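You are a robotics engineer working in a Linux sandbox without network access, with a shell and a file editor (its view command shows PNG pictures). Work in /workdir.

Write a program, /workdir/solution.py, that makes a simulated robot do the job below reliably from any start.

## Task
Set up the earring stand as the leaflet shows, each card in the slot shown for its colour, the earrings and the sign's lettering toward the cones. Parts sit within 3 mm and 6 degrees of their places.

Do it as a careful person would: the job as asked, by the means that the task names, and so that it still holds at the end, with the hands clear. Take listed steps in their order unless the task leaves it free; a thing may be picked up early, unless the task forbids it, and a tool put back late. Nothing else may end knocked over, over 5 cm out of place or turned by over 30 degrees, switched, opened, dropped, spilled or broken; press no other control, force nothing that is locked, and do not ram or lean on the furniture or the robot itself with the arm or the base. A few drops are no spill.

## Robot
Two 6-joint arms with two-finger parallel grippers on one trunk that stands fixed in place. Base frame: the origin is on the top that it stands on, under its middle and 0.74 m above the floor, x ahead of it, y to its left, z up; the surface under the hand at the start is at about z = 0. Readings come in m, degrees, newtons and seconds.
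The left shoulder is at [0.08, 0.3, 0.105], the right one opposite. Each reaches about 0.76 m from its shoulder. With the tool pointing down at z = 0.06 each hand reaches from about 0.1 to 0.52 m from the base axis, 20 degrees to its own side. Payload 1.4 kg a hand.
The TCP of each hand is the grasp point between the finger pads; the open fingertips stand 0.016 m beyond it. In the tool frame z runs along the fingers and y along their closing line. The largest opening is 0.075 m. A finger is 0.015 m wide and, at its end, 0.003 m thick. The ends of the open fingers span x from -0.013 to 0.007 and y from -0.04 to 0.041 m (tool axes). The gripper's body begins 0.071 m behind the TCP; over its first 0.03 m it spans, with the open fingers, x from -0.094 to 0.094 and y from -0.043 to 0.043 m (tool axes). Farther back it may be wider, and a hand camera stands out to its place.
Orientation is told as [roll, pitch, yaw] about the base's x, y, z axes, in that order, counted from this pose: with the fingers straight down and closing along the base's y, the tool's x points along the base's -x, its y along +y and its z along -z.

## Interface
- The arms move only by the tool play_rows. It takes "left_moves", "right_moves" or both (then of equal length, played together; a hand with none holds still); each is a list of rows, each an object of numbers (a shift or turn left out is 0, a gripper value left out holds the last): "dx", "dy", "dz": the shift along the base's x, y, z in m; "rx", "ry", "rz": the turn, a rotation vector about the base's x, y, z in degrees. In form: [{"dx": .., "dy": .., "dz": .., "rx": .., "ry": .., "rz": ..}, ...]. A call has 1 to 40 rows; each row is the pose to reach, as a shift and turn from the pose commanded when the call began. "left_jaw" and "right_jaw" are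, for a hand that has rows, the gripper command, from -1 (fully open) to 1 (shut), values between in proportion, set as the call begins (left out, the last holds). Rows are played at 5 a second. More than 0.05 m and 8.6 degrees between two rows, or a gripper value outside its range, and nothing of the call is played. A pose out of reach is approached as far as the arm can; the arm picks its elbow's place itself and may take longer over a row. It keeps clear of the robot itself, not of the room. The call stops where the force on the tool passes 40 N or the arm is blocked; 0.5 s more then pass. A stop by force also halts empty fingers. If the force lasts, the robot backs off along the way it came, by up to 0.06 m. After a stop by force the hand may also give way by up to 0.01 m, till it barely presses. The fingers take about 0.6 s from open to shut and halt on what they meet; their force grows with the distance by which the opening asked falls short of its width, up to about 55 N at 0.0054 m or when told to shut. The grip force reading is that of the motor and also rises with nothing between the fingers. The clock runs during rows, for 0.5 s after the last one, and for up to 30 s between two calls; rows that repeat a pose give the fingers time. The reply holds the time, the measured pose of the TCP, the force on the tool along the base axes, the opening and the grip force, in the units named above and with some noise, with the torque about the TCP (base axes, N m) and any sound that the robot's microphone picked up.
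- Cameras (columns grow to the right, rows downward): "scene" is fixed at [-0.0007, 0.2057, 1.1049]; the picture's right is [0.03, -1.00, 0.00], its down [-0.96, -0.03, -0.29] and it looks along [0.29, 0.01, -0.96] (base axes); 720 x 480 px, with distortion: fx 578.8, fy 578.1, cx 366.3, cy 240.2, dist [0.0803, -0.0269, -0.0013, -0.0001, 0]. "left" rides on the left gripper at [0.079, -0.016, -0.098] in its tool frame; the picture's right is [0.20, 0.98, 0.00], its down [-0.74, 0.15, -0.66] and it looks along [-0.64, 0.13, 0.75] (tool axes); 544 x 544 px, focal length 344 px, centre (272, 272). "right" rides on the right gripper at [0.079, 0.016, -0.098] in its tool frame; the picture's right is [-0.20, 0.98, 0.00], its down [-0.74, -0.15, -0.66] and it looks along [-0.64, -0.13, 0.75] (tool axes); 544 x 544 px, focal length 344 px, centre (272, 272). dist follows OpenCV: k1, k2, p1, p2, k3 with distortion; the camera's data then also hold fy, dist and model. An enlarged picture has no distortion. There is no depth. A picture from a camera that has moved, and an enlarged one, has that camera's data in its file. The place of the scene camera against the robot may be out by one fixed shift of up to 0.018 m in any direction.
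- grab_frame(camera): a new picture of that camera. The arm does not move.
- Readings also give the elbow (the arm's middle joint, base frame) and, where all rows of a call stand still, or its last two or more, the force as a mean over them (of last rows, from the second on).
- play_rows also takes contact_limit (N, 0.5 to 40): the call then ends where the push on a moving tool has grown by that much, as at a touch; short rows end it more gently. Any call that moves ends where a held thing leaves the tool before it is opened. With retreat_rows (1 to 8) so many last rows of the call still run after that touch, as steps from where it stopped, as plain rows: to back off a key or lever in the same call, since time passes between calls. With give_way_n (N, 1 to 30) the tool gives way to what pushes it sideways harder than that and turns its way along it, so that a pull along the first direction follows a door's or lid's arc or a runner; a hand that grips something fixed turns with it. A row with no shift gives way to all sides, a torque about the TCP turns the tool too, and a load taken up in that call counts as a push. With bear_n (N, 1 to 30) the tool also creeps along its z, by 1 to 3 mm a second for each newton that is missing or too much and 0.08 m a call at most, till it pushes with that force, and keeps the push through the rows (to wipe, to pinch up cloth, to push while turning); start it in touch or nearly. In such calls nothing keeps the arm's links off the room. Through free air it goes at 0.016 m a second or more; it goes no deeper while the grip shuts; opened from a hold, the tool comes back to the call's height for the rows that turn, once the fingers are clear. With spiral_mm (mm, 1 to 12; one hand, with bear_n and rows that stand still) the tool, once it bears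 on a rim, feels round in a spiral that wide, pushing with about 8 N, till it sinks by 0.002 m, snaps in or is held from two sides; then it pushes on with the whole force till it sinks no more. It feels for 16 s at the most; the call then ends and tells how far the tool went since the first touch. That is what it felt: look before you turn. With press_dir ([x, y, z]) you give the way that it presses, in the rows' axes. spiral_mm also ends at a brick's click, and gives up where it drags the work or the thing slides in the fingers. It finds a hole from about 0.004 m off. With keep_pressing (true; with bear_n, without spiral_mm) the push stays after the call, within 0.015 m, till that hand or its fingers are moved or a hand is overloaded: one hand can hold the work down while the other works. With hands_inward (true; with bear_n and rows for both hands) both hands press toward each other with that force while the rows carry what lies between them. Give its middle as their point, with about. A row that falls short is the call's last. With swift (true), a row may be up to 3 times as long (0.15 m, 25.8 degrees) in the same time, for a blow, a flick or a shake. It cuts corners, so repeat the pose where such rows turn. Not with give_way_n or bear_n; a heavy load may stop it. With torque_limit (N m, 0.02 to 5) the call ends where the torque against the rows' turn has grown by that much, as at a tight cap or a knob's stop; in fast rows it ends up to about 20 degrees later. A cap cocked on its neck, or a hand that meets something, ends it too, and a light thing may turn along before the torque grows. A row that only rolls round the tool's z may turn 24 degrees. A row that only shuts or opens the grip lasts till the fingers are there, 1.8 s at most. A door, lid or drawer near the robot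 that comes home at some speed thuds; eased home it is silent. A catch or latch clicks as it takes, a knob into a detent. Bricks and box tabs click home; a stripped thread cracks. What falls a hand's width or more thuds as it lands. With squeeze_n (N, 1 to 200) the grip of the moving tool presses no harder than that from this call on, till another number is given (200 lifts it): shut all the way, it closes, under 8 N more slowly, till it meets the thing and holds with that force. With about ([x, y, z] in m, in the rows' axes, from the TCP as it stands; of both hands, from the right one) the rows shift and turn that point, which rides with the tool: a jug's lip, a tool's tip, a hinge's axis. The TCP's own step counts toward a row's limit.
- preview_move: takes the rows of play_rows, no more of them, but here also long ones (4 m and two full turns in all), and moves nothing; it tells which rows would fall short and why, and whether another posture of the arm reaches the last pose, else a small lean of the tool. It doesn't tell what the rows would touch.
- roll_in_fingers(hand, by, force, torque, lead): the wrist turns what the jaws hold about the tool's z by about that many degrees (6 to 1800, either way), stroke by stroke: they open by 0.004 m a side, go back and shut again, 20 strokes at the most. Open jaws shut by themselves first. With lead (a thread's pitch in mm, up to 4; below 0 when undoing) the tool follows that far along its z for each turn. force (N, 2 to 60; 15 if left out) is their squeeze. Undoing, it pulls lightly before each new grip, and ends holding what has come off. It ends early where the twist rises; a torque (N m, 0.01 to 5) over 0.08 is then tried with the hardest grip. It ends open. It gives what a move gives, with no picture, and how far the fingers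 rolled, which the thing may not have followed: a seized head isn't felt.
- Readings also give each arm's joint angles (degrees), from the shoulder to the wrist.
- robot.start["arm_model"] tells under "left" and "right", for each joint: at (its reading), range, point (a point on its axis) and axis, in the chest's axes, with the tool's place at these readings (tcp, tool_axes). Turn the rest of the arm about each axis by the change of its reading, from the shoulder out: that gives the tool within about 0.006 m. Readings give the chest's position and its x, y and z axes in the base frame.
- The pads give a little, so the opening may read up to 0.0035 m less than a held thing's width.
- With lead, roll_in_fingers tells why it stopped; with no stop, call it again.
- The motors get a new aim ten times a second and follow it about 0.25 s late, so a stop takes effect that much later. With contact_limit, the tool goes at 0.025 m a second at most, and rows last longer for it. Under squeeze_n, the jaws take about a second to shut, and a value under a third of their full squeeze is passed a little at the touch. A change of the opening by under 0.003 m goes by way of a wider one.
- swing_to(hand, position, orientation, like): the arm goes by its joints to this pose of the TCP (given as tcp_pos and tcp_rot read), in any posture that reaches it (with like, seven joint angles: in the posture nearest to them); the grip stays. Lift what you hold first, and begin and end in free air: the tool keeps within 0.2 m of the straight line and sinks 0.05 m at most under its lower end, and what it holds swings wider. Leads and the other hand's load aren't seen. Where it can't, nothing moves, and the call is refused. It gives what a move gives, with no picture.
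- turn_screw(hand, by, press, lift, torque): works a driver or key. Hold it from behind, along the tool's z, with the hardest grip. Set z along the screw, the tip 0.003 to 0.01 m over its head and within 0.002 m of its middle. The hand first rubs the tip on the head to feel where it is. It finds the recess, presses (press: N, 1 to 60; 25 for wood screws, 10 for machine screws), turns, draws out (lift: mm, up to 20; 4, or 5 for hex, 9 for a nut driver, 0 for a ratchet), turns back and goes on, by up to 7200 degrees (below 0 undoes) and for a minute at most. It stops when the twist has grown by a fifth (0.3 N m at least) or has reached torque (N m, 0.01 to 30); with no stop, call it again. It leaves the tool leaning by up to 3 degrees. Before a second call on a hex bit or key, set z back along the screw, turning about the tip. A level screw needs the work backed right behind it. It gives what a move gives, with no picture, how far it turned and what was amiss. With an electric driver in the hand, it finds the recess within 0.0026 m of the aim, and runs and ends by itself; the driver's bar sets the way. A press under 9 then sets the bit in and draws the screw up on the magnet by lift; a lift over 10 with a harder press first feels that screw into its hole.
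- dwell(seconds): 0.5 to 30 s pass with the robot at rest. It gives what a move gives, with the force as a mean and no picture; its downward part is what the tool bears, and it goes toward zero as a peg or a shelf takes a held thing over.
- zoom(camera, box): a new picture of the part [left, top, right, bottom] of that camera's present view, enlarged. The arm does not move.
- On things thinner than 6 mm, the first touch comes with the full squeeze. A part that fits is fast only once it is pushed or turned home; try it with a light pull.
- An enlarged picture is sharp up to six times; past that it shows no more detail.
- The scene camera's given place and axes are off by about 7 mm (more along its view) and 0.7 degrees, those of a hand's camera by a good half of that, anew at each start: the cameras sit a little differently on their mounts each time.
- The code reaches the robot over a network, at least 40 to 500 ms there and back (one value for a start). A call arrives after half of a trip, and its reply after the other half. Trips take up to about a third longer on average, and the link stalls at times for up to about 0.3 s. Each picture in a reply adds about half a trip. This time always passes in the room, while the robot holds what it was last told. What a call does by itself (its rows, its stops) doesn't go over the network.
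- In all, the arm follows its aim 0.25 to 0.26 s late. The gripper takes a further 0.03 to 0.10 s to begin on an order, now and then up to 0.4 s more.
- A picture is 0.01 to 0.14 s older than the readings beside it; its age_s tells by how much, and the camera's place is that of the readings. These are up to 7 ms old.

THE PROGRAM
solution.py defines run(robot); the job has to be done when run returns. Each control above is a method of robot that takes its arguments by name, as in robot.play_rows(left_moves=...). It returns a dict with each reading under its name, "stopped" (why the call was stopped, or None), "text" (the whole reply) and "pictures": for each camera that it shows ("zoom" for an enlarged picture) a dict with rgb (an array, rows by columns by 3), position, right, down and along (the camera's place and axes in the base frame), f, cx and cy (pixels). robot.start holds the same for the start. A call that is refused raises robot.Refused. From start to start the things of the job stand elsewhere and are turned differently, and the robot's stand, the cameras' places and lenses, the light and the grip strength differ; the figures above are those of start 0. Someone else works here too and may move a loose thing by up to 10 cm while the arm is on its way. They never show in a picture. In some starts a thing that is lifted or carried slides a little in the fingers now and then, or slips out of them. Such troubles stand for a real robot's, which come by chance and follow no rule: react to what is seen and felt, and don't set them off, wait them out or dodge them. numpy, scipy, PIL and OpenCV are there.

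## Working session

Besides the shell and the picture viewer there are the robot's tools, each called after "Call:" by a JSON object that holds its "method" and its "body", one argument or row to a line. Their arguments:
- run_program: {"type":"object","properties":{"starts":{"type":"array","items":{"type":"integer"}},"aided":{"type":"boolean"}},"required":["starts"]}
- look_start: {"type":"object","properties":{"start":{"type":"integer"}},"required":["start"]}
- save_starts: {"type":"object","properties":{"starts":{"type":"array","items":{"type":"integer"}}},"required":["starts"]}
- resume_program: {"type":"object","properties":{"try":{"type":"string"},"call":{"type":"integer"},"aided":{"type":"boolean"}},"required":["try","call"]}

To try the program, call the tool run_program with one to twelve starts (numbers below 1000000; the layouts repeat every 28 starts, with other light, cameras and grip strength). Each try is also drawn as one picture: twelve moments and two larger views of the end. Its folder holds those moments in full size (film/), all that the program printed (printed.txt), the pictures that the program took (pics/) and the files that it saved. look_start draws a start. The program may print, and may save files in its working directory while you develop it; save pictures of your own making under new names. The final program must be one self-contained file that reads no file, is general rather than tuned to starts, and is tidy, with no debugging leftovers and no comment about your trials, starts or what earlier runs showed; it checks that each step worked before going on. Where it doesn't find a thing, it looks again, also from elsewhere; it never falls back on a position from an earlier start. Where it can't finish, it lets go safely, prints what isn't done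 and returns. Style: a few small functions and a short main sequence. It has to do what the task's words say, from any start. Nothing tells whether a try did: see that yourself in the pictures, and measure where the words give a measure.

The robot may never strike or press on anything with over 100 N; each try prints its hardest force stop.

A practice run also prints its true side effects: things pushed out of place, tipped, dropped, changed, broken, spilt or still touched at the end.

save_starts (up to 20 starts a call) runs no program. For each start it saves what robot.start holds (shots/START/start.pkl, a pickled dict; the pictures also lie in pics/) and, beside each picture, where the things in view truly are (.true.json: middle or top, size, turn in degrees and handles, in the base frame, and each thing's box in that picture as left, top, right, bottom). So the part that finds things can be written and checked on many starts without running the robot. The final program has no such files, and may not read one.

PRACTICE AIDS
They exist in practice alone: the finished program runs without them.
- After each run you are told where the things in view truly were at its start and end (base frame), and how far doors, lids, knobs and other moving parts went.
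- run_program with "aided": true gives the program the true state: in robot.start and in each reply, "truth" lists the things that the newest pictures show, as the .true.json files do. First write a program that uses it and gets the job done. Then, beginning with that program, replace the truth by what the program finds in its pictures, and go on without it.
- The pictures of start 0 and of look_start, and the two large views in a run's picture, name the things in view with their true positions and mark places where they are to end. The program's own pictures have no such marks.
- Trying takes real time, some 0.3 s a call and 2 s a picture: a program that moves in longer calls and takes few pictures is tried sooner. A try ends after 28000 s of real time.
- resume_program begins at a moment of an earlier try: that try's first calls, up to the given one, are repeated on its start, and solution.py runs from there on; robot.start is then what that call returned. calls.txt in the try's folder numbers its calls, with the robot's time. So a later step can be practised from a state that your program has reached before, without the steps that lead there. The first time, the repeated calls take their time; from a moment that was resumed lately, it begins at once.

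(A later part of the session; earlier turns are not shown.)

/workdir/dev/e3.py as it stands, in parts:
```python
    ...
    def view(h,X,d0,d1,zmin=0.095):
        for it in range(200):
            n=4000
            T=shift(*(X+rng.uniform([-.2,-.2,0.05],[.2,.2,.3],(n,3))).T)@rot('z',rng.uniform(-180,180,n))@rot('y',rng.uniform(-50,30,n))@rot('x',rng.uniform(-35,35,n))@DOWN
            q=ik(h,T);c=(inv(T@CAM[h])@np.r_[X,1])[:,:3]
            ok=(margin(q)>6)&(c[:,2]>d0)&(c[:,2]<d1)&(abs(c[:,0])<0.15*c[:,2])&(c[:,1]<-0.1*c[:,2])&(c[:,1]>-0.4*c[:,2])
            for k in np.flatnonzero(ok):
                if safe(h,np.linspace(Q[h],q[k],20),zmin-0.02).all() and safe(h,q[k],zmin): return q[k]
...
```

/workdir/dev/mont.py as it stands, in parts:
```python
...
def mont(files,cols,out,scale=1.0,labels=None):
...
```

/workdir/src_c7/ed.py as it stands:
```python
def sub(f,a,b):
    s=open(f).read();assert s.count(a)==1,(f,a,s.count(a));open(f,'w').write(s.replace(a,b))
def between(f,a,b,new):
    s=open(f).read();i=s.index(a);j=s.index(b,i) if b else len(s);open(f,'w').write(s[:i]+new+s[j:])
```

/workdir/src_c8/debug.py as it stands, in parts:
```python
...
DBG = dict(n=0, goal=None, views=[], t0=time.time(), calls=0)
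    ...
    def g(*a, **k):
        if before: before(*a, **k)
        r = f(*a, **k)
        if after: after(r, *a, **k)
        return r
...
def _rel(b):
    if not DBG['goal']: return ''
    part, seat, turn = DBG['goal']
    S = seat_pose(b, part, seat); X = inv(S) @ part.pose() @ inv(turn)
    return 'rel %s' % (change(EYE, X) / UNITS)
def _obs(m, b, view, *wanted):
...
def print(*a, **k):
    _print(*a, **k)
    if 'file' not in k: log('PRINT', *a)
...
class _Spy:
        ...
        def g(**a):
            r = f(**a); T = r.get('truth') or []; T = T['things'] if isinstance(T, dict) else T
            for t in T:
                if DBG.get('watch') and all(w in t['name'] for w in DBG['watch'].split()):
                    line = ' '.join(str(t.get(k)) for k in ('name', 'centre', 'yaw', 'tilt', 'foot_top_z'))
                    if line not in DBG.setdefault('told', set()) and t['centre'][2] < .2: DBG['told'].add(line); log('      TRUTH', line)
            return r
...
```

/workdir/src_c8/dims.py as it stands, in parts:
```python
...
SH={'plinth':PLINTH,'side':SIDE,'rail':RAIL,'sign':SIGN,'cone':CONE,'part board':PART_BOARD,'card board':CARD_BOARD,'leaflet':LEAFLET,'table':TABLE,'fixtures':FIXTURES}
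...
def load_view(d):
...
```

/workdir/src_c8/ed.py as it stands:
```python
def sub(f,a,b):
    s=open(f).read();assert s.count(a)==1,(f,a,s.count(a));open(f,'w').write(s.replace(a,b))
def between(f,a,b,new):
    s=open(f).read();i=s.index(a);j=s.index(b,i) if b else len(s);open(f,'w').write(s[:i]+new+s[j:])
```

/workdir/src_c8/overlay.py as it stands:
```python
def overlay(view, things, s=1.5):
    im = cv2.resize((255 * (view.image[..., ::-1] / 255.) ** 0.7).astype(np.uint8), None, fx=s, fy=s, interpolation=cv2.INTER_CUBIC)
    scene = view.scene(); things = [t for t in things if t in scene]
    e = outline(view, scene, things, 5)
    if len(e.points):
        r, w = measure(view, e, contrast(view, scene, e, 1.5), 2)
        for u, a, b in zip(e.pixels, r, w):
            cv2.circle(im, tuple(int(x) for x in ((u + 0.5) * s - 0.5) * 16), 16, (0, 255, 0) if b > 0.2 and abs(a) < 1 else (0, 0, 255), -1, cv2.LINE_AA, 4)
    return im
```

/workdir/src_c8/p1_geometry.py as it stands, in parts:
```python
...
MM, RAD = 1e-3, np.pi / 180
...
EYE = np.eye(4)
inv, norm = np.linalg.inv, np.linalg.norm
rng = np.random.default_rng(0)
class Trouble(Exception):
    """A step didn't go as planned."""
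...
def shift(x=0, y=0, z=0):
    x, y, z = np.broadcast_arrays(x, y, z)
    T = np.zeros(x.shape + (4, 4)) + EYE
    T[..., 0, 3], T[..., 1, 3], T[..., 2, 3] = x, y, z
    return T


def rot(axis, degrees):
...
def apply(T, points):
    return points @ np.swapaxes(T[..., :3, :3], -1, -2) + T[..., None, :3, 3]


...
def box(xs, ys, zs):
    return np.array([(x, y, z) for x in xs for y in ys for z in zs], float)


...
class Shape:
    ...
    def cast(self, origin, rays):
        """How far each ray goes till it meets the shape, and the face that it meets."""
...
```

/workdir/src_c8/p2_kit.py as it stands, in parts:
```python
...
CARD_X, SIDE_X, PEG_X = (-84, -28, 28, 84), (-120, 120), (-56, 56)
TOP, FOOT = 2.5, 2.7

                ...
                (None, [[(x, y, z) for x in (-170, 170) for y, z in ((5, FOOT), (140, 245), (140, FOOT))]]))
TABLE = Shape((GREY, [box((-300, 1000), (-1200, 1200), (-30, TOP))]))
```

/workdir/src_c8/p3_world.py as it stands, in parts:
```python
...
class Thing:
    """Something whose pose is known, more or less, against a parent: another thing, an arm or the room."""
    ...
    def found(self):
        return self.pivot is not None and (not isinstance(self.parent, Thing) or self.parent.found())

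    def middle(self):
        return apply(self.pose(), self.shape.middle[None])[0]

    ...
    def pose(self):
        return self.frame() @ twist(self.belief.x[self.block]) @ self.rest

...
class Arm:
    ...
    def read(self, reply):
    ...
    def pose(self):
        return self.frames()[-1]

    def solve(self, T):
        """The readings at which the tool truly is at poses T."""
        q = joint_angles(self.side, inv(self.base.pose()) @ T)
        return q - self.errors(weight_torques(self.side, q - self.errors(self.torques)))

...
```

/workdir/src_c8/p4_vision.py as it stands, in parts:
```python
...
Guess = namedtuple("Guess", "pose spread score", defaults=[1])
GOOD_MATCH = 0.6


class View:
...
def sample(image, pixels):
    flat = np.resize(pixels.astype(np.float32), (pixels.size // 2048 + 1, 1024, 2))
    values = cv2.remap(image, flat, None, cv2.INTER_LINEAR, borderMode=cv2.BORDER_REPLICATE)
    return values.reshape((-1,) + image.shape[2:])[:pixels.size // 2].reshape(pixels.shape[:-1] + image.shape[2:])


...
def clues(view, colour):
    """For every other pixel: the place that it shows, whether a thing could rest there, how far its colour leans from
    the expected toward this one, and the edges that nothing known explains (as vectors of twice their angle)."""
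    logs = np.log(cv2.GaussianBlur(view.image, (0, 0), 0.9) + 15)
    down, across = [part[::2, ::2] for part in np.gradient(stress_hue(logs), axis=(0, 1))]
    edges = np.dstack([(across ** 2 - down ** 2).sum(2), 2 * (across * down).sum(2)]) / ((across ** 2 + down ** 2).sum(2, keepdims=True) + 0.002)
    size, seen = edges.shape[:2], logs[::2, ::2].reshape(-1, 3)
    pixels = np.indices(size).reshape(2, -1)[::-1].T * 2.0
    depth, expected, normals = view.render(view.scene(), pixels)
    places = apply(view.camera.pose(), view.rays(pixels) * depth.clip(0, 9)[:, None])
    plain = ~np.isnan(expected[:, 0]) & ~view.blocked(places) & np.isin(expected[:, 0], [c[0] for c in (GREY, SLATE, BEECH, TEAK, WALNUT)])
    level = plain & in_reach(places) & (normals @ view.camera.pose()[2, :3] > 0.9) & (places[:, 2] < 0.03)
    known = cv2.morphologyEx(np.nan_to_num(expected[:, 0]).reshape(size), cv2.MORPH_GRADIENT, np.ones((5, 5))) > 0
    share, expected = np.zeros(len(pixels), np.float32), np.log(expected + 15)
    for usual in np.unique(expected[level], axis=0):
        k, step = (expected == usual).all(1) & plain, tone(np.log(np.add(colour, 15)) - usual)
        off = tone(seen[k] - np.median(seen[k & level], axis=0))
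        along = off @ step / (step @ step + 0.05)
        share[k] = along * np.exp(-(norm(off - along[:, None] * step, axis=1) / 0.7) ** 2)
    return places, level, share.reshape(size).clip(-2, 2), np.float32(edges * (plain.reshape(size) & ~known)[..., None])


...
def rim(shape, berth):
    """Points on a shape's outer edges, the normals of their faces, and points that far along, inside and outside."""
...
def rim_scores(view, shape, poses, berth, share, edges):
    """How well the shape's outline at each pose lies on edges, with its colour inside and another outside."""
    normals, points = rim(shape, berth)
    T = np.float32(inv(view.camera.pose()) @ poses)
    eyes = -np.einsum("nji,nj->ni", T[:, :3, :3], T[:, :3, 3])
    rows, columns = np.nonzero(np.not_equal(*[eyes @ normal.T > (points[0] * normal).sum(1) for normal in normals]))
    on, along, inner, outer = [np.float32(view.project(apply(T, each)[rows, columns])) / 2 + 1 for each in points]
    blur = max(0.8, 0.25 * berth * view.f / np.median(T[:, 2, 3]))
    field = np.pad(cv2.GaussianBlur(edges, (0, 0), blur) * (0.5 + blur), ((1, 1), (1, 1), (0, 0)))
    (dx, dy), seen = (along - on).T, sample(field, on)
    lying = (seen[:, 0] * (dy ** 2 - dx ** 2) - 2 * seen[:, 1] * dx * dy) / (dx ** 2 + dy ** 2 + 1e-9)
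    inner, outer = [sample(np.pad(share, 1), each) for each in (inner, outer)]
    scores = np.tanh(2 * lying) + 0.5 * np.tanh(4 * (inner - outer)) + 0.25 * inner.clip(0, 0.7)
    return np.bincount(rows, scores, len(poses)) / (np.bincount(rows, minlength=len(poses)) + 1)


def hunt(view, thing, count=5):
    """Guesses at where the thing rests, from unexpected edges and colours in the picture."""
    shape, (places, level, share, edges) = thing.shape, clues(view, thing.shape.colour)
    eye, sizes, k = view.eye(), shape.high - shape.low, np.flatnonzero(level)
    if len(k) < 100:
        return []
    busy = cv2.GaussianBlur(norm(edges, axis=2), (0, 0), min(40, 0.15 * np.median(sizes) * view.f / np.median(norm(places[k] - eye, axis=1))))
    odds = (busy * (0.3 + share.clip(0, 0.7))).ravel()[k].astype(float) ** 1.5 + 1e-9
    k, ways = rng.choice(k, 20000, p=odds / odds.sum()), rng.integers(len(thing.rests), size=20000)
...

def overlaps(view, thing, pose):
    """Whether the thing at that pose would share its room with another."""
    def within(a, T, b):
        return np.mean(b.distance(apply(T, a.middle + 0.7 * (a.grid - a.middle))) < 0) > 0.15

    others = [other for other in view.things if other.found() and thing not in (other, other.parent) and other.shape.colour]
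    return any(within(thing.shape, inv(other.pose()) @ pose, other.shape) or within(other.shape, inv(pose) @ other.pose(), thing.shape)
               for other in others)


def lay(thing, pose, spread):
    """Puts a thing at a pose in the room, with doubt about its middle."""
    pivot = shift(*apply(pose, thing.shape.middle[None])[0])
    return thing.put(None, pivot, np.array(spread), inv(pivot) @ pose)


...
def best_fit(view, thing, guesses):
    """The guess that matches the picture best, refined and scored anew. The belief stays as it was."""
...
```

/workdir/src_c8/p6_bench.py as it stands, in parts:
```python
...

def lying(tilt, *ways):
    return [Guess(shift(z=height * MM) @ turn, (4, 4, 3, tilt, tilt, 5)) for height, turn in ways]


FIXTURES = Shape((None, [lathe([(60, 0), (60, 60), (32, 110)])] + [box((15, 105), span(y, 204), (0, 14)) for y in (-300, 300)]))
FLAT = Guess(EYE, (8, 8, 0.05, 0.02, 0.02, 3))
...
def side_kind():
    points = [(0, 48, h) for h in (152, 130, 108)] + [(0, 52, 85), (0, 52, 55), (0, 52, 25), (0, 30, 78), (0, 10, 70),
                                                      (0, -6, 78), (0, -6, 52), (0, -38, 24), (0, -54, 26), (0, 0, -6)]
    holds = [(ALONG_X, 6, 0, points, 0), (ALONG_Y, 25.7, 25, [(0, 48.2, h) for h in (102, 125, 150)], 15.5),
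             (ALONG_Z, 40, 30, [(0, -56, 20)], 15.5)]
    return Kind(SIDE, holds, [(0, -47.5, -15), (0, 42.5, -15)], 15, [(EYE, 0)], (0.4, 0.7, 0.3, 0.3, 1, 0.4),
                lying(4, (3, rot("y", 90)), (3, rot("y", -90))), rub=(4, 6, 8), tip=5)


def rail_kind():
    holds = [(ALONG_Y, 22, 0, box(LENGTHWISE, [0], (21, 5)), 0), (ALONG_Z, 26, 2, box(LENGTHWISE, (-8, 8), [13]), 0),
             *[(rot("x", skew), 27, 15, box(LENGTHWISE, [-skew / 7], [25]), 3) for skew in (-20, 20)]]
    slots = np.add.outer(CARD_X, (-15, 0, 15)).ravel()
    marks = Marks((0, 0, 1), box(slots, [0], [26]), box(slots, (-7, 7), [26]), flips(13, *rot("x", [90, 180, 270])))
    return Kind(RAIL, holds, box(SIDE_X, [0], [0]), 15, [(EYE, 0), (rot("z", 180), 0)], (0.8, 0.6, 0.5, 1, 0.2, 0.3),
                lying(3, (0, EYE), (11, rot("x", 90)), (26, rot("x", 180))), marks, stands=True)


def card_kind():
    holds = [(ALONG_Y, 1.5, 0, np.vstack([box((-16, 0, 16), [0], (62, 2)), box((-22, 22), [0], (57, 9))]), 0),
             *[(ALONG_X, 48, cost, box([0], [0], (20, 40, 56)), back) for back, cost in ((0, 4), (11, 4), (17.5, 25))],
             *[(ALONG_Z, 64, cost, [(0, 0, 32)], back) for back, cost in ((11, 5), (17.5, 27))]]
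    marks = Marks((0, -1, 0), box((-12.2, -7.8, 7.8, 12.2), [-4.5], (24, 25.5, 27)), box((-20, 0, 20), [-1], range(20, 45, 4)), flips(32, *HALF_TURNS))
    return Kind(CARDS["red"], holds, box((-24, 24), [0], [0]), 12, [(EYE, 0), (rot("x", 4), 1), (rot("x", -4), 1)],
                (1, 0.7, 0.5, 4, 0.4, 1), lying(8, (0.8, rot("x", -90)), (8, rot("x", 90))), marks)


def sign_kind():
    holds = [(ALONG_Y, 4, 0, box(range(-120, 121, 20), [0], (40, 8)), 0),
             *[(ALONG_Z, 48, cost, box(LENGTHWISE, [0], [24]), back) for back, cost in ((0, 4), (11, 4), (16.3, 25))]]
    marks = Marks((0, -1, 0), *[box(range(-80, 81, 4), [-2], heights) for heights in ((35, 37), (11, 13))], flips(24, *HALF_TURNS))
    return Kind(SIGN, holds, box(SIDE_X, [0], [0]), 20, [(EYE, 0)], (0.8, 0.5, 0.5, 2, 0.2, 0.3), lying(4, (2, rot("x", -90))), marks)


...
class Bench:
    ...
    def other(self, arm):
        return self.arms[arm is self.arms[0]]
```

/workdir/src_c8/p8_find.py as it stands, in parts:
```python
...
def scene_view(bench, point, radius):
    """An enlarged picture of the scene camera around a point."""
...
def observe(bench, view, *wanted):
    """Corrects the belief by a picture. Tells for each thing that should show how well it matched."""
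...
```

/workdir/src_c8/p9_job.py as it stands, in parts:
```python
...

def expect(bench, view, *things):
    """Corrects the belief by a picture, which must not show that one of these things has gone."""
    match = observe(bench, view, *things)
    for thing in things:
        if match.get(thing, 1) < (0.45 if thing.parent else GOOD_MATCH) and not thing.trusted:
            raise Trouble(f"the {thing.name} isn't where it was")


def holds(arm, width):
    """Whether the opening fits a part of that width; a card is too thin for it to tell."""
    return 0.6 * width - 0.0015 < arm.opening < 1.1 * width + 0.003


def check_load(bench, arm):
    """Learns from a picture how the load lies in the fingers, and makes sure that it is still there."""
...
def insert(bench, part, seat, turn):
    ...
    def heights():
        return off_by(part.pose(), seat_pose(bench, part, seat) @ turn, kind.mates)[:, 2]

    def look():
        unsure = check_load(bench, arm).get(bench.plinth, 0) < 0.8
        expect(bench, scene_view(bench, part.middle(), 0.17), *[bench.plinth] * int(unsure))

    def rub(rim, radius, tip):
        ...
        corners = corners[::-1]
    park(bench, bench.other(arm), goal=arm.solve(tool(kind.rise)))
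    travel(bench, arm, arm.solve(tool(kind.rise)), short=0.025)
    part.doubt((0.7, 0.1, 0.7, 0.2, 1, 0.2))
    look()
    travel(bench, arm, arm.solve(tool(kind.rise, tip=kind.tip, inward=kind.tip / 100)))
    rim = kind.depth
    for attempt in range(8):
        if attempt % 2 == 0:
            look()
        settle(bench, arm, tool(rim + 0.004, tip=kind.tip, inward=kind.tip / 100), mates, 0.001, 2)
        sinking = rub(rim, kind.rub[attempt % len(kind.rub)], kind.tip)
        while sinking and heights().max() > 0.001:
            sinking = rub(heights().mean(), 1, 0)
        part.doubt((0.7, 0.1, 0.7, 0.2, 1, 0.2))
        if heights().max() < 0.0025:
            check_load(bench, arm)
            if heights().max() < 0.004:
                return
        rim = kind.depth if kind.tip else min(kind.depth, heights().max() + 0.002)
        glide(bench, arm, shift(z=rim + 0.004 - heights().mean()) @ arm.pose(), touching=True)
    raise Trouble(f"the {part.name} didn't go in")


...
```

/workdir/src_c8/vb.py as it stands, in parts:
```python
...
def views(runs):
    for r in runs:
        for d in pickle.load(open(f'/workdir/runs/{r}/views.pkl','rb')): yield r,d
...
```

```bash
cd /workdir/src; cat > /tmp/e1.py <<'E'
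exec(open('ed.py').read())
sub('p2_kit.py','TOP, FOOT = 2.5, 2.7','FOOT = 2.7')
sub('p2_kit.py','(-30, TOP))','(-30, -1.5))')
sub('p4_vision.py','''    others = [other for other in view.things if other.found() and thing not in (other, other.parent) and other.shape.colour]''',
'''    others = [other for other in view.things
              if other.found() and thing not in (other, other.parent) and other.shape not in (TABLE, FIXTURES)]''')
between('p9_job.py','def expect(','def holds(','''def expect(bench, view, thing, *others):
    """Corrects the belief by a picture, which must not show that the first of these things has gone."""
    least = 0.45 * (not thing.trusted) if thing.parent else 0.1 if thing.trusted else GOOD_MATCH
    if observe(bench, view, thing, *others).get(thing, 1) < least:
        raise Trouble(f"the {thing.name} isn't where it was")


''')
sub('p9_job.py','''    def look():
        unsure = check_load(bench, arm).get(bench.plinth, 0) < 0.8
        expect(bench, scene_view(bench, part.middle(), 0.17), *[bench.plinth] * int(unsure))
''','''    def look(*doubtful):
        if check_load(bench, arm).get(bench.plinth, 0) > 0.8:
            observe(bench, scene_view(bench, part.middle(), 0.17), *doubtful)
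        else:
            expect(bench, scene_view(bench, part.middle(), 0.17), bench.plinth, *doubtful)
''')
sub('p9_job.py','''        if attempt % 2 == 0:
            look()
''','''        if attempt % 2 == 0:
            look(*[part] * bool(attempt))
''')
sub('p9_job.py','''        if heights().max() < 0.0025:
            check_load(bench, arm)
            if heights().max() < 0.004:
''','''        if heights().max() < 0.0025 + 0.0004 * attempt:
            check_load(bench, arm)
            if heights().max() < 0.004 + 0.0004 * attempt:
''')
sub('debug.py',"    part, seat, turn = DBG['goal']\n","    part, seat, turn = DBG['goal']\n    if not part.found(): return ''\n")
E
python /tmp/e1.py; grep -n "TOP\b" p*.py overlay.py fake.py t4.py; cat fake.py; ls ../runs | grep 019; cat ../runs/019_start43/*.json 2>/dev/null | head -5; grep -h TRUTH ../runs/019_start*/log.txt | wc -l
```

```text
import glob,pickle,time,sys,json
for f in sorted(glob.glob('/workdir/src/p[1-9]_*.py')): exec(compile(open(f).read(),f,'exec'))
sys.path.insert(0,'/workdir/dev');from mont import mont
np.set_printoptions(precision=2,suppress=True,linewidth=170)
exec(open('/workdir/src/truth.py').read())
class R0:
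    def __init__(s,n): s.start=pickle.load(open(f'/workdir/shots/{n}/start.pkl','rb'))
def truth_of(s):
    T=[]
    for k in (s,s+28):
        try: t=json.load(open(f'/workdir/shots/{k}/pics/000_scene.true.json'))['things']
        except: continue
        if len(t)>len(T):T=t
    return T
def setq(arm,q,op=None):
    arm.q=np.array(q,float);arm.torques=weight_torques(arm.side,arm.q);arm.memo=(None,None);arm.reading=joint_frames(arm.side,arm.q)[-1]
    if op is not None: arm.opening=op
019_start39
019_start41
019_start42
019_start43
019_start45
019_start51
019_start60
019_start62
019_start64
019_start66
019_start68
019_start74
319
```

```bash
cd /workdir/src; cat > /tmp/e2.py <<'E'
exec(open('ed.py').read())
sub('p4_vision.py','GOOD_MATCH = 0.6\n','GOOD_MATCH = 0.6\nASKEW = (4, 4, 4, 6, 6, 5)  # the spread of a guess at a thing that has fallen on others\n')
between('p4_vision.py','def hunt(','def overlaps(','''def relief(view):
    """A function that tells how high the known things stand below points of the room."""
    corner, cell, count, eye = np.array([-0.3, -0.7]), 0.004, 400, np.array([0.3, 0.1, 100])
    rays = box(*corner[:, None] + cell * np.arange(count), [0]) - eye
    heights = np.zeros(len(rays))
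    for thing in view.things:
        if thing.found() and thing.middle()[2] < 0.2 and thing.name != "finger":
            back = inv(thing.pose())
            heights = np.maximum(heights, eye[2] * (1 - thing.shape.cast(apply(back, eye[None])[0], rays @ back[:3, :3].T)[0]))
    heights = cv2.dilate(np.float32(heights.reshape(count, count).T), np.ones((2, 2)))
    return lambda points: sample(heights, ((points[..., :2] - corner) / cell + 0.5).round())


def sink(shape, poses, ground):
    """The poses of a shape's middle after it has sunk to the ground and tipped as far as that brings it lower."""
    centre = shape.grid.mean(0)
    points = np.float32(np.vstack([shape.corners[::len(shape.corners) // 40 + 1], rim(shape, MM)[1][0]]) - centre)
    poses = poses @ shift(*centre - shape.middle)
    lowest = shift(z=9) @ poses
    for softness in np.max(shape.high - shape.low) * np.geomspace(0.08, 0.005, 10):
        levers = points @ np.float32(poses[:, :3, :3].transpose(0, 2, 1))
        heights = ground(levers + np.float32(poses[:, None, :3, 3])) - levers[..., 2]
        poses[:, 2, 3] = heights.max(1)
        lowest = np.where(poses[:, 2:3, 3:] < lowest[:, 2:3, 3:], poses, lowest)
        pushes = np.exp((heights - heights.max(1, keepdims=True)) / np.float32(softness))[..., None] * levers[..., :2]
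        slope = 1.5 * softness * np.linalg.solve(pushes.transpose(0, 2, 1) @ levers[..., :2] + 1e-5 * EYE[:2, :2], pushes.sum(1)[..., None])
        poses[:, :3, :3] = Rotation.from_rotvec(np.cross(np.c_[slope[..., 0].clip(-0.4, 0.4), np.zeros(len(poses))], [0, 0, 1])).as_matrix() @ poses[:, :3, :3]
    return lowest @ shift(*shape.middle - centre)


def scatter(view, thing, places, odds):
    """Many poses for a thing's middle, each resting on the line of sight to one of these places; and which of its rests each is."""
    places, ways = rng.choice(places, 20000, p=odds / odds.sum()), rng.integers(len(thing.rests), size=20000)
    rests, eye = (np.array([rest.pose for rest in thing.rests]) @ shift(*thing.shape.middle))[ways], view.eye()
    middles = places + (eye - places) * ((rests[:, 2, 3] - places[:, 2].clip(None, 0)) / (eye[2] - places[:, 2]))[:, None]
    rests[:, :3, 3] = 0
    return shift(*middles.T) @ rot("z", rng.uniform(*thing.headings, len(ways))) @ rests, ways


def hunt(view, thing, count=5):
    """Guesses at where the thing rests, from unexpected edges and colours in the picture."""
    shape, (places, level, share, edges) = thing.shape, clues(view, thing.shape.colour)
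    sizes, askew = shape.high - shape.low, np.array([rest.spread is ASKEW for rest in thing.rests])
    level &= askew.any() | (places[:, 2] < 0.03)
    if level.sum() < 100:
        return []
    width = 0.15 * np.median(sizes) * view.f / np.median(norm(places[level] - view.eye(), axis=1))
    odds = cv2.GaussianBlur(norm(edges, axis=2), (0, 0), min(40, width)) * (0.3 + share.clip(0, 0.7))
    poses, ways = scatter(view, thing, places[level], odds.ravel()[level].astype(float) ** 1.5 + 1e-9)
    ground, end = askew.any() and relief(view), np.diag(sizes / 2)[[sizes.argmax()]]
    falling = askew[ways]
    for berth in np.median(sizes) * np.array([0.2, 0.15, 0.12, 0.1]) / (1 + np.median(sizes) / 0.3):
        if falling.any():
            poses[falling] = sink(shape, poses[falling], ground)
        scores = rim_scores(view, shape, poses @ shift(*-shape.middle), berth, share, edges)
        order, best, ends = np.argsort(-scores), [], apply(poses, end)[:, 0]
        while len(order) and len(best) < 5 * count:
            best.append(order[0])
            apart = (abs(apply(inv(poses[order[0]]), ends[order]) - end) / (sizes + 0.01)).max(1)
            order = order[(apart > 0.25) | (ways[order] != ways[order[0]])]
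        guesses = [Guess(poses[i] @ shift(*-shape.middle), thing.rests[ways[i]].spread, scores[i]) for i in best]
        poses, ways = np.repeat(poses[best], 100, axis=0), np.repeat(ways[best], 100)
        noise = rng.normal(size=(len(ways), 7)) * rng.random((len(ways), 1)) * (np.arange(len(ways)) % 100 > 0)[:, None]
        noise[:, 2:5] *= askew[ways, None]
        poses[:, :2, 3] += poses[:, :2, sizes.argmax()] * noise[:, 6:] * sizes.max() / 8
        poses[:, :3, 3] += 1.5 * berth * noise[:, :3]
        poses[:, :3, :3] = Rotation.from_rotvec(3 * berth / sizes.max() * noise[:, 3:6]).as_matrix() @ poses[:, :3, :3]
        falling = askew[ways] & (np.arange(len(ways)) % 2 == 1)
    return [guess for guess in guesses if guess.score > 0.3 and not overlaps(view, thing, guess.pose)][:count]


''')
sub('p4_vision.py',' > 0.9) & (places[:, 2] < 0.03)',' > 0.9)')
between('p6_bench.py','def lying(','FIXTURES = ','''def lying(*ways):
    """How a part may lie after a fall, from pairs of a height and a turn: level, or askew on other things."""
    return [Guess(shift(z=height * MM) @ turn, spread) for height, turn in ways for spread in ((4, 4, 1, 2, 2, 5), ASKEW)]


''')
sub('p6_bench.py','lying(4, (3,','lying((3,');sub('p6_bench.py','lying(3, (0,','lying((0,');sub('p6_bench.py','lying(8, (0.8','lying((0.8');sub('p6_bench.py','lying(4, (2,','lying((2,')
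E
python /tmp/e2.py
cat > tf.py <<'E'
# offline test of hunt/best_fit on fallen parts: tf.py [indices]
__name__='x';exec(open('/workdir/src/dims.py').read());exec(open('/workdir/src/overlay.py').read())
CASES=[(43,(48,50),'side',(270,42,50)),(60,(37,38),'side',(366,268,43)),(62,(28,29),'side',(377,217,45)),(68,(27,28),'side',(362,375,63)),
(39,(318,319),'sign',(388,270,74)),(41,(324,325),'sign',(425,78,50)),(64,(231,232),'sign',(424,237,123)),(42,(49,50),'rail',(256,131,35)),
(74,(186,),'green card',(300,61,78)),(74,(218,),'pink card',(307,39,101)),(74,(73,),'blue card',(346,61,143)),(39,(108,),'blue card',(115,-4,5)),(39,(165,),'yellow card',(466,-339,5)),
(45,(182,),'red card',(482,200,5)),(64,(107,),'black card',(467,19,14)),(64,(101,),'orange card',(296,-20,29))]
KINDS=dict(side=side_kind(),rail=rail_kind(),sign=sign_kind(),card=card_kind())
def prep(d,name):
    v=load_view(d);cnt=2 if name in('side','rail') else 1
    same=[t for t in v.things if t.name==name]
    if len(same)==cnt: v.things.remove([t for t in same if not t.par][-1] if any(not t.par for t in same) else same[-1])
    t=Thing(v.camera.belief,name,SH[name]);t.rests=KINDS[name.split()[-1]].falls;t.headings=(-360,360);v.things.append(t);return v,t
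if sys.argv[0].endswith('tf.py'):
  ims=[];labs=[]
  for i in (map(int,sys.argv[1:]) if sys.argv[1:] else range(len(CASES))):
    s,ns,name,c=CASES[i];V={d['n']:d for d in pickle.load(open(f'/workdir/runs/019_start{s}/views.pkl','rb'))}
    for n in ns:
        v,t=prep(V[n],name);t0=time.time();G=hunt(v,t);t1=time.time();f=best_fit(v,t,G)
        mid=lambda P:apply(P,t.shape.middle[None])[0]*1e3
        print(i,s,n,V[n]['cam'][0],name,'%.1fs'%(t1-t0),' '.join('%.0f:%.2f%s'%(norm(mid(g.pose)-c),g.score,'a'*(g.spread is ASKEW)) for g in G),'=> %.2f'%f.score,f.pose is not None and (mid(f.pose)-c).round(),flush=True)
        if f.pose is not None: lay(t,f.pose,ASKEW)
        ims.append(cv2.resize(overlay(v,[t]*t.found()) if t.found() else v.image.astype(np.uint8)[...,::-1].copy(),(480,400),interpolation=cv2.INTER_AREA));labs.append(f'{i}:{n}')
  mont(ims,4,'/workdir/v/a.png',1,labs)
E
export OMP_NUM_THREADS=1; time python tf.py
```

```text
0 43 48 s side 7.0s 22:1.44a 12:1.42a 21:1.41a 56:1.40a 48:1.38a => 0.86 [ -1. -18.   6.]
0 43 50 s side 5.7s 17:1.44a 50:1.44a 13:1.44a 44:1.42a 17:1.39a => 0.63 [11. -2. -1.]
1 60 37 s side 7.5s 399:0.92a 385:0.90a 398:0.87a 393:0.85a 399:0.84a => 0.97 [  29. -402.   11.]
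1 60 38 s side 7.1s 43:0.85a 79:0.85a 46:0.84a 60:0.79a 73:0.78a => 0.56 [39. 67. 13.]
2 62 28 s side 6.7s 69:1.21a 66:1.20a 56:1.17a 49:1.17a 51:1.16a => 0.53 [45. 52. -3.]
2 62 29 s side 7.0s 103:1.24a 63:1.24a 58:1.18a 66:1.18a 72:1.18a => 0.69 [17. 84. 59.]
3 68 27 s side 6.8s 550:1.12a 515:1.10a 539:1.07a 511:1.07a 507:1.06a => 0.52 [  52. -504.   27.]
3 68 28 s side 7.0s 101:0.88a 74:0.85a 93:0.82a 57:0.81a 96:0.80a => 0.52 [55. 74. 11.]
4 39 318 s sign 7.0s 30:0.94a 11:0.90a 28:0.89a 46:0.85a 40:0.85a => 0.63 [-23. -24.  21.]
4 39 319 s sign 5.8s 41:0.87a 15:0.85a 8:0.83a 37:0.83a 19:0.82a => 0.70 [-10.  -1.  16.]
5 41 324 s sign 5.7s 350:0.84a 389:0.82a 345:0.80a 391:0.79a 404:0.79a => 0.88 [-324. -129.  -16.]
5 41 325 s sign 6.0s 345:0.85a 345:0.82a 341:0.81a 276:0.76a 271:0.75a => 0.70 [-220. -159.  -31.]
6 64 231 s sign 6.5s 371:0.60a 374:0.60a 359:0.57a 375:0.55a 327:0.55a => 0.32 [  8. 313. -94.]
6 64 232 s sign 5.7s 350:0.73 350:0.73a 362:0.71a 358:0.70a 359:0.69a => 0.39 [-144. -300. -111.]
7 42 49 s rail 6.0s 6:1.30 7:1.29a 7:1.29a 6:1.28 7:1.27a => 0.90 [-5.  2. -2.]
7 42 50 s rail 5.4s 6:1.28 6:1.26 6:1.26a 7:1.26a 8:1.26a => 0.94 [-5.  2. -2.]
8 74 186 s green card 5.8s 10:1.23a 11:1.21a 11:1.20 10:1.19a 8:1.18a => 0.99 [-9. -4.  4.]
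9 74 218 s pink card 6.1s 76:0.94 23:0.93 11:0.93a 12:0.90a 77:0.90 => 1.00 [-6. -4. -3.]
10 74 73 s blue card 6.1s 132:0.97a 153:0.97a 102:0.96a 103:0.96a 148:0.95a => 0.64 [-25.  55. -85.]
11 39 108 s blue card 6.7s 1:1.60a 1:1.60 5:1.59a 1:1.59a 3:1.59 => 1.00 [-1.  0.  4.]
12 39 165 s yellow card 6.4s 3:1.59 5:1.59 3:1.59a 4:1.59a 17:1.59a => 0.99 [-1.  5. -1.]
13 45 182 s red card 6.1s 8:1.58 8:1.57a 5:1.57a 5:1.57 7:1.56 => 1.00 [-5.  6. -1.]
14 64 107 s black card 5.9s 8:1.41a 11:1.38a 14:1.37 7:1.36 7:1.31a => 1.00 [  6.  -6. -10.]
15 64 101 s orange card 6.6s 6:1.34a 9:1.34a 10:1.33a 8:1.33a 8:1.32a => 0.96 [ 2. -6. -6.]
real	3m3.127s
user	2m51.146s
sys	0m14.045s
```

View /workdir/v/a.png

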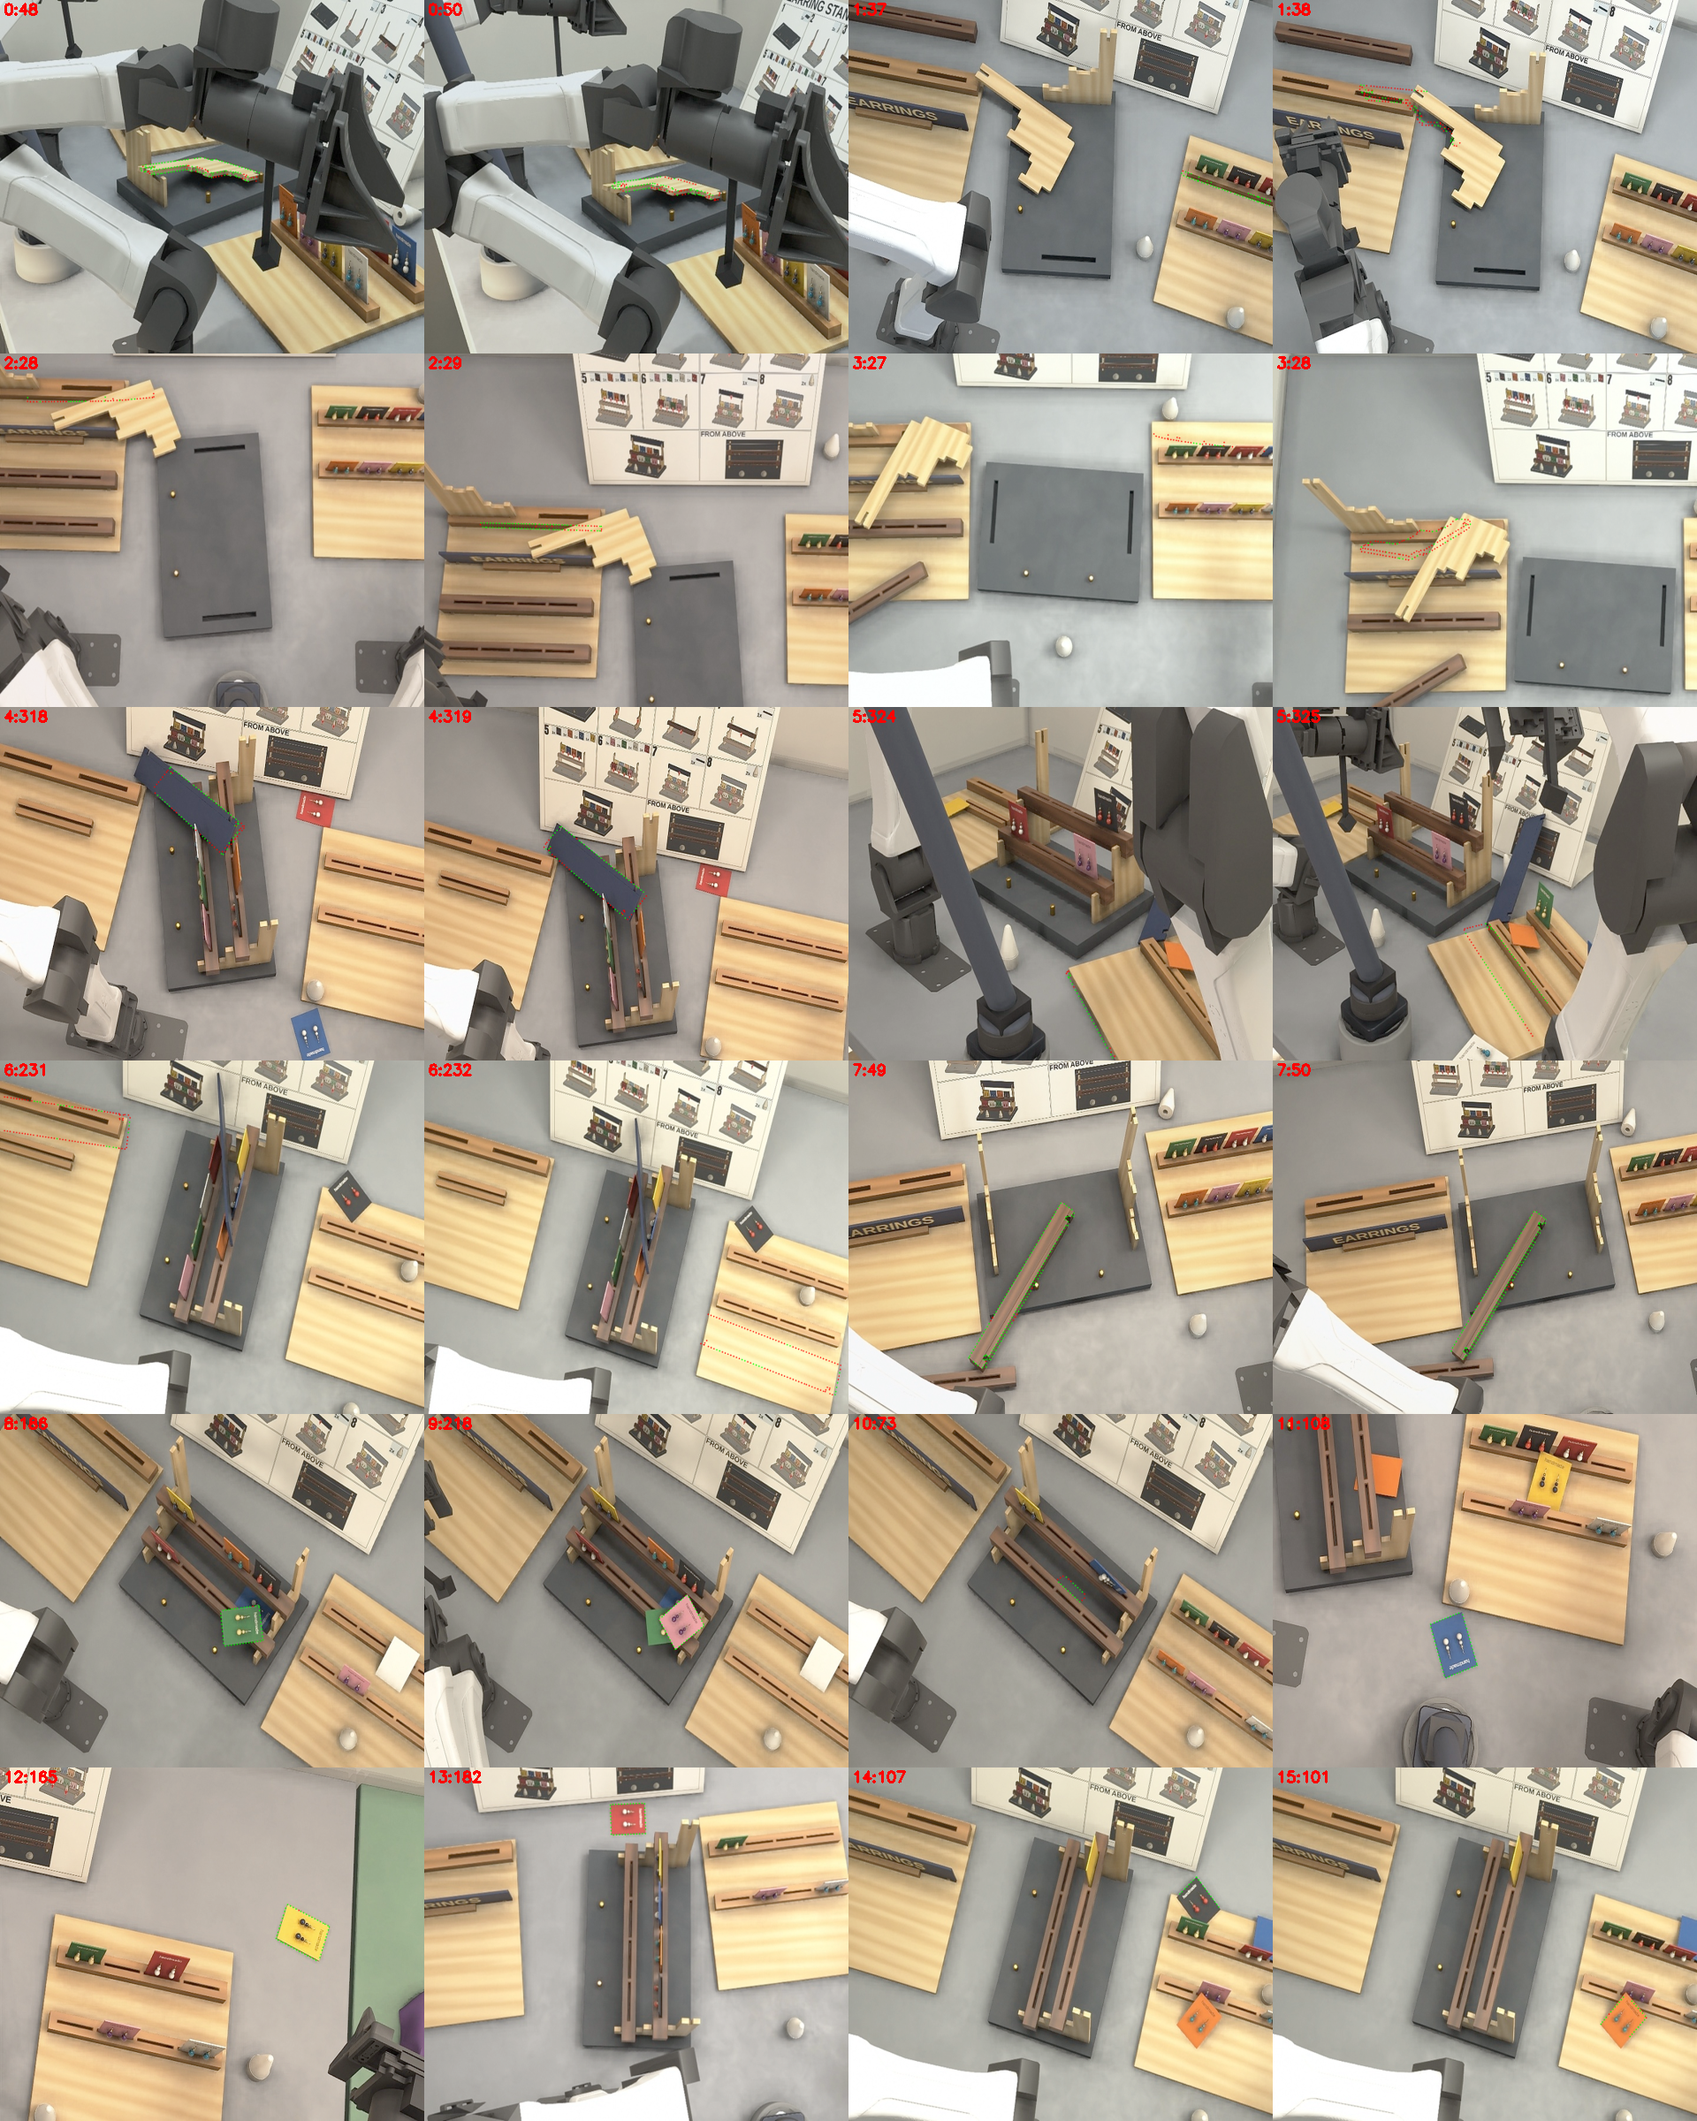

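```bash
cd /workdir/src; cat > /tmp/e3.py <<'E'
exec(open('ed.py').read())
sub('p4_vision.py','''    return np.bincount(rows, scores, len(poses)) / (np.bincount(rows, minlength=len(poses)) + 1)''',
'''    sizes = shape.high - shape.low
    breadth = abs(eyes) @ (sizes.min() / sizes) / norm(eyes, axis=1)
    return np.bincount(rows, scores, len(poses)) / (np.bincount(rows, minlength=len(poses)) + 1) * (0.3 + 1.4 * breadth).clip(0, 1)''')
sub('p4_vision.py','with its colour inside and another outside."""','with its colour inside and another outside; less if seen edge-on."""')
E
python /tmp/e3.py; export OMP_NUM_THREADS=1; sed -i 's/(480,400)/(400,300)/' tf.py; time python tf.py 0 1 2 3 4 5
```

```text
0 43 48 s side 6.0s 42:1.01 41:1.00a 37:0.98a 35:0.96a 38:0.93a => 0.58 [ 26.  21. -25.]
0 43 50 s side 6.4s 42:1.00 44:0.99a 36:0.93a 23:0.93a 23:0.92a => 0.55 [ 23.  27. -25.]
1 60 37 s side 7.2s 73:0.75a 70:0.74a 69:0.73a 94:0.72a 64:0.71a => 0.23 [-51. -37. -10.]
1 60 38 s side 7.1s 102:0.76a 72:0.75a 74:0.75a 102:0.74a 119:0.74a => 0.43 [41. 94.  4.]
2 62 28 s side 7.1s 63:0.95a 78:0.92a 75:0.92a 66:0.91a 64:0.90a => 0.42 [52. 54. -2.]
2 62 29 s side 7.1s 65:0.99a 78:0.98a 52:0.92a 81:0.90a 111:0.90a => 0.59 [55. 54. -9.]
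3 68 27 s side 5.6s 46:0.72a 58:0.69a 91:0.68a 59:0.67a 59:0.66a => 0.37 [ 41.  32. -23.]
3 68 28 s side 5.8s 72:0.70a 76:0.68a 119:0.68a 83:0.66a 83:0.65a => 0.50 [61. 38. -2.]
4 39 318 s sign 5.2s 46:0.87a 45:0.85a 33:0.83a 18:0.82a 14:0.81a => 0.65 [-26. -25.  27.]
4 39 319 s sign 6.2s 24:0.87a 39:0.87a 30:0.84a 37:0.83a 53:0.82a => 0.74 [-14. -18.   5.]
5 41 324 s sign 5.9s 179:0.68 182:0.66 270:0.64 508:0.63a 451:0.63a => 0.59 [-213. -156.  -39.]
5 41 325 s sign 5.8s 273:0.77 336:0.74a 214:0.74a 273:0.73a 331:0.72 => 0.75 [-214. -159.  -39.]
real	1m30.301s
user	1m24.596s
sys	0m7.403s
```

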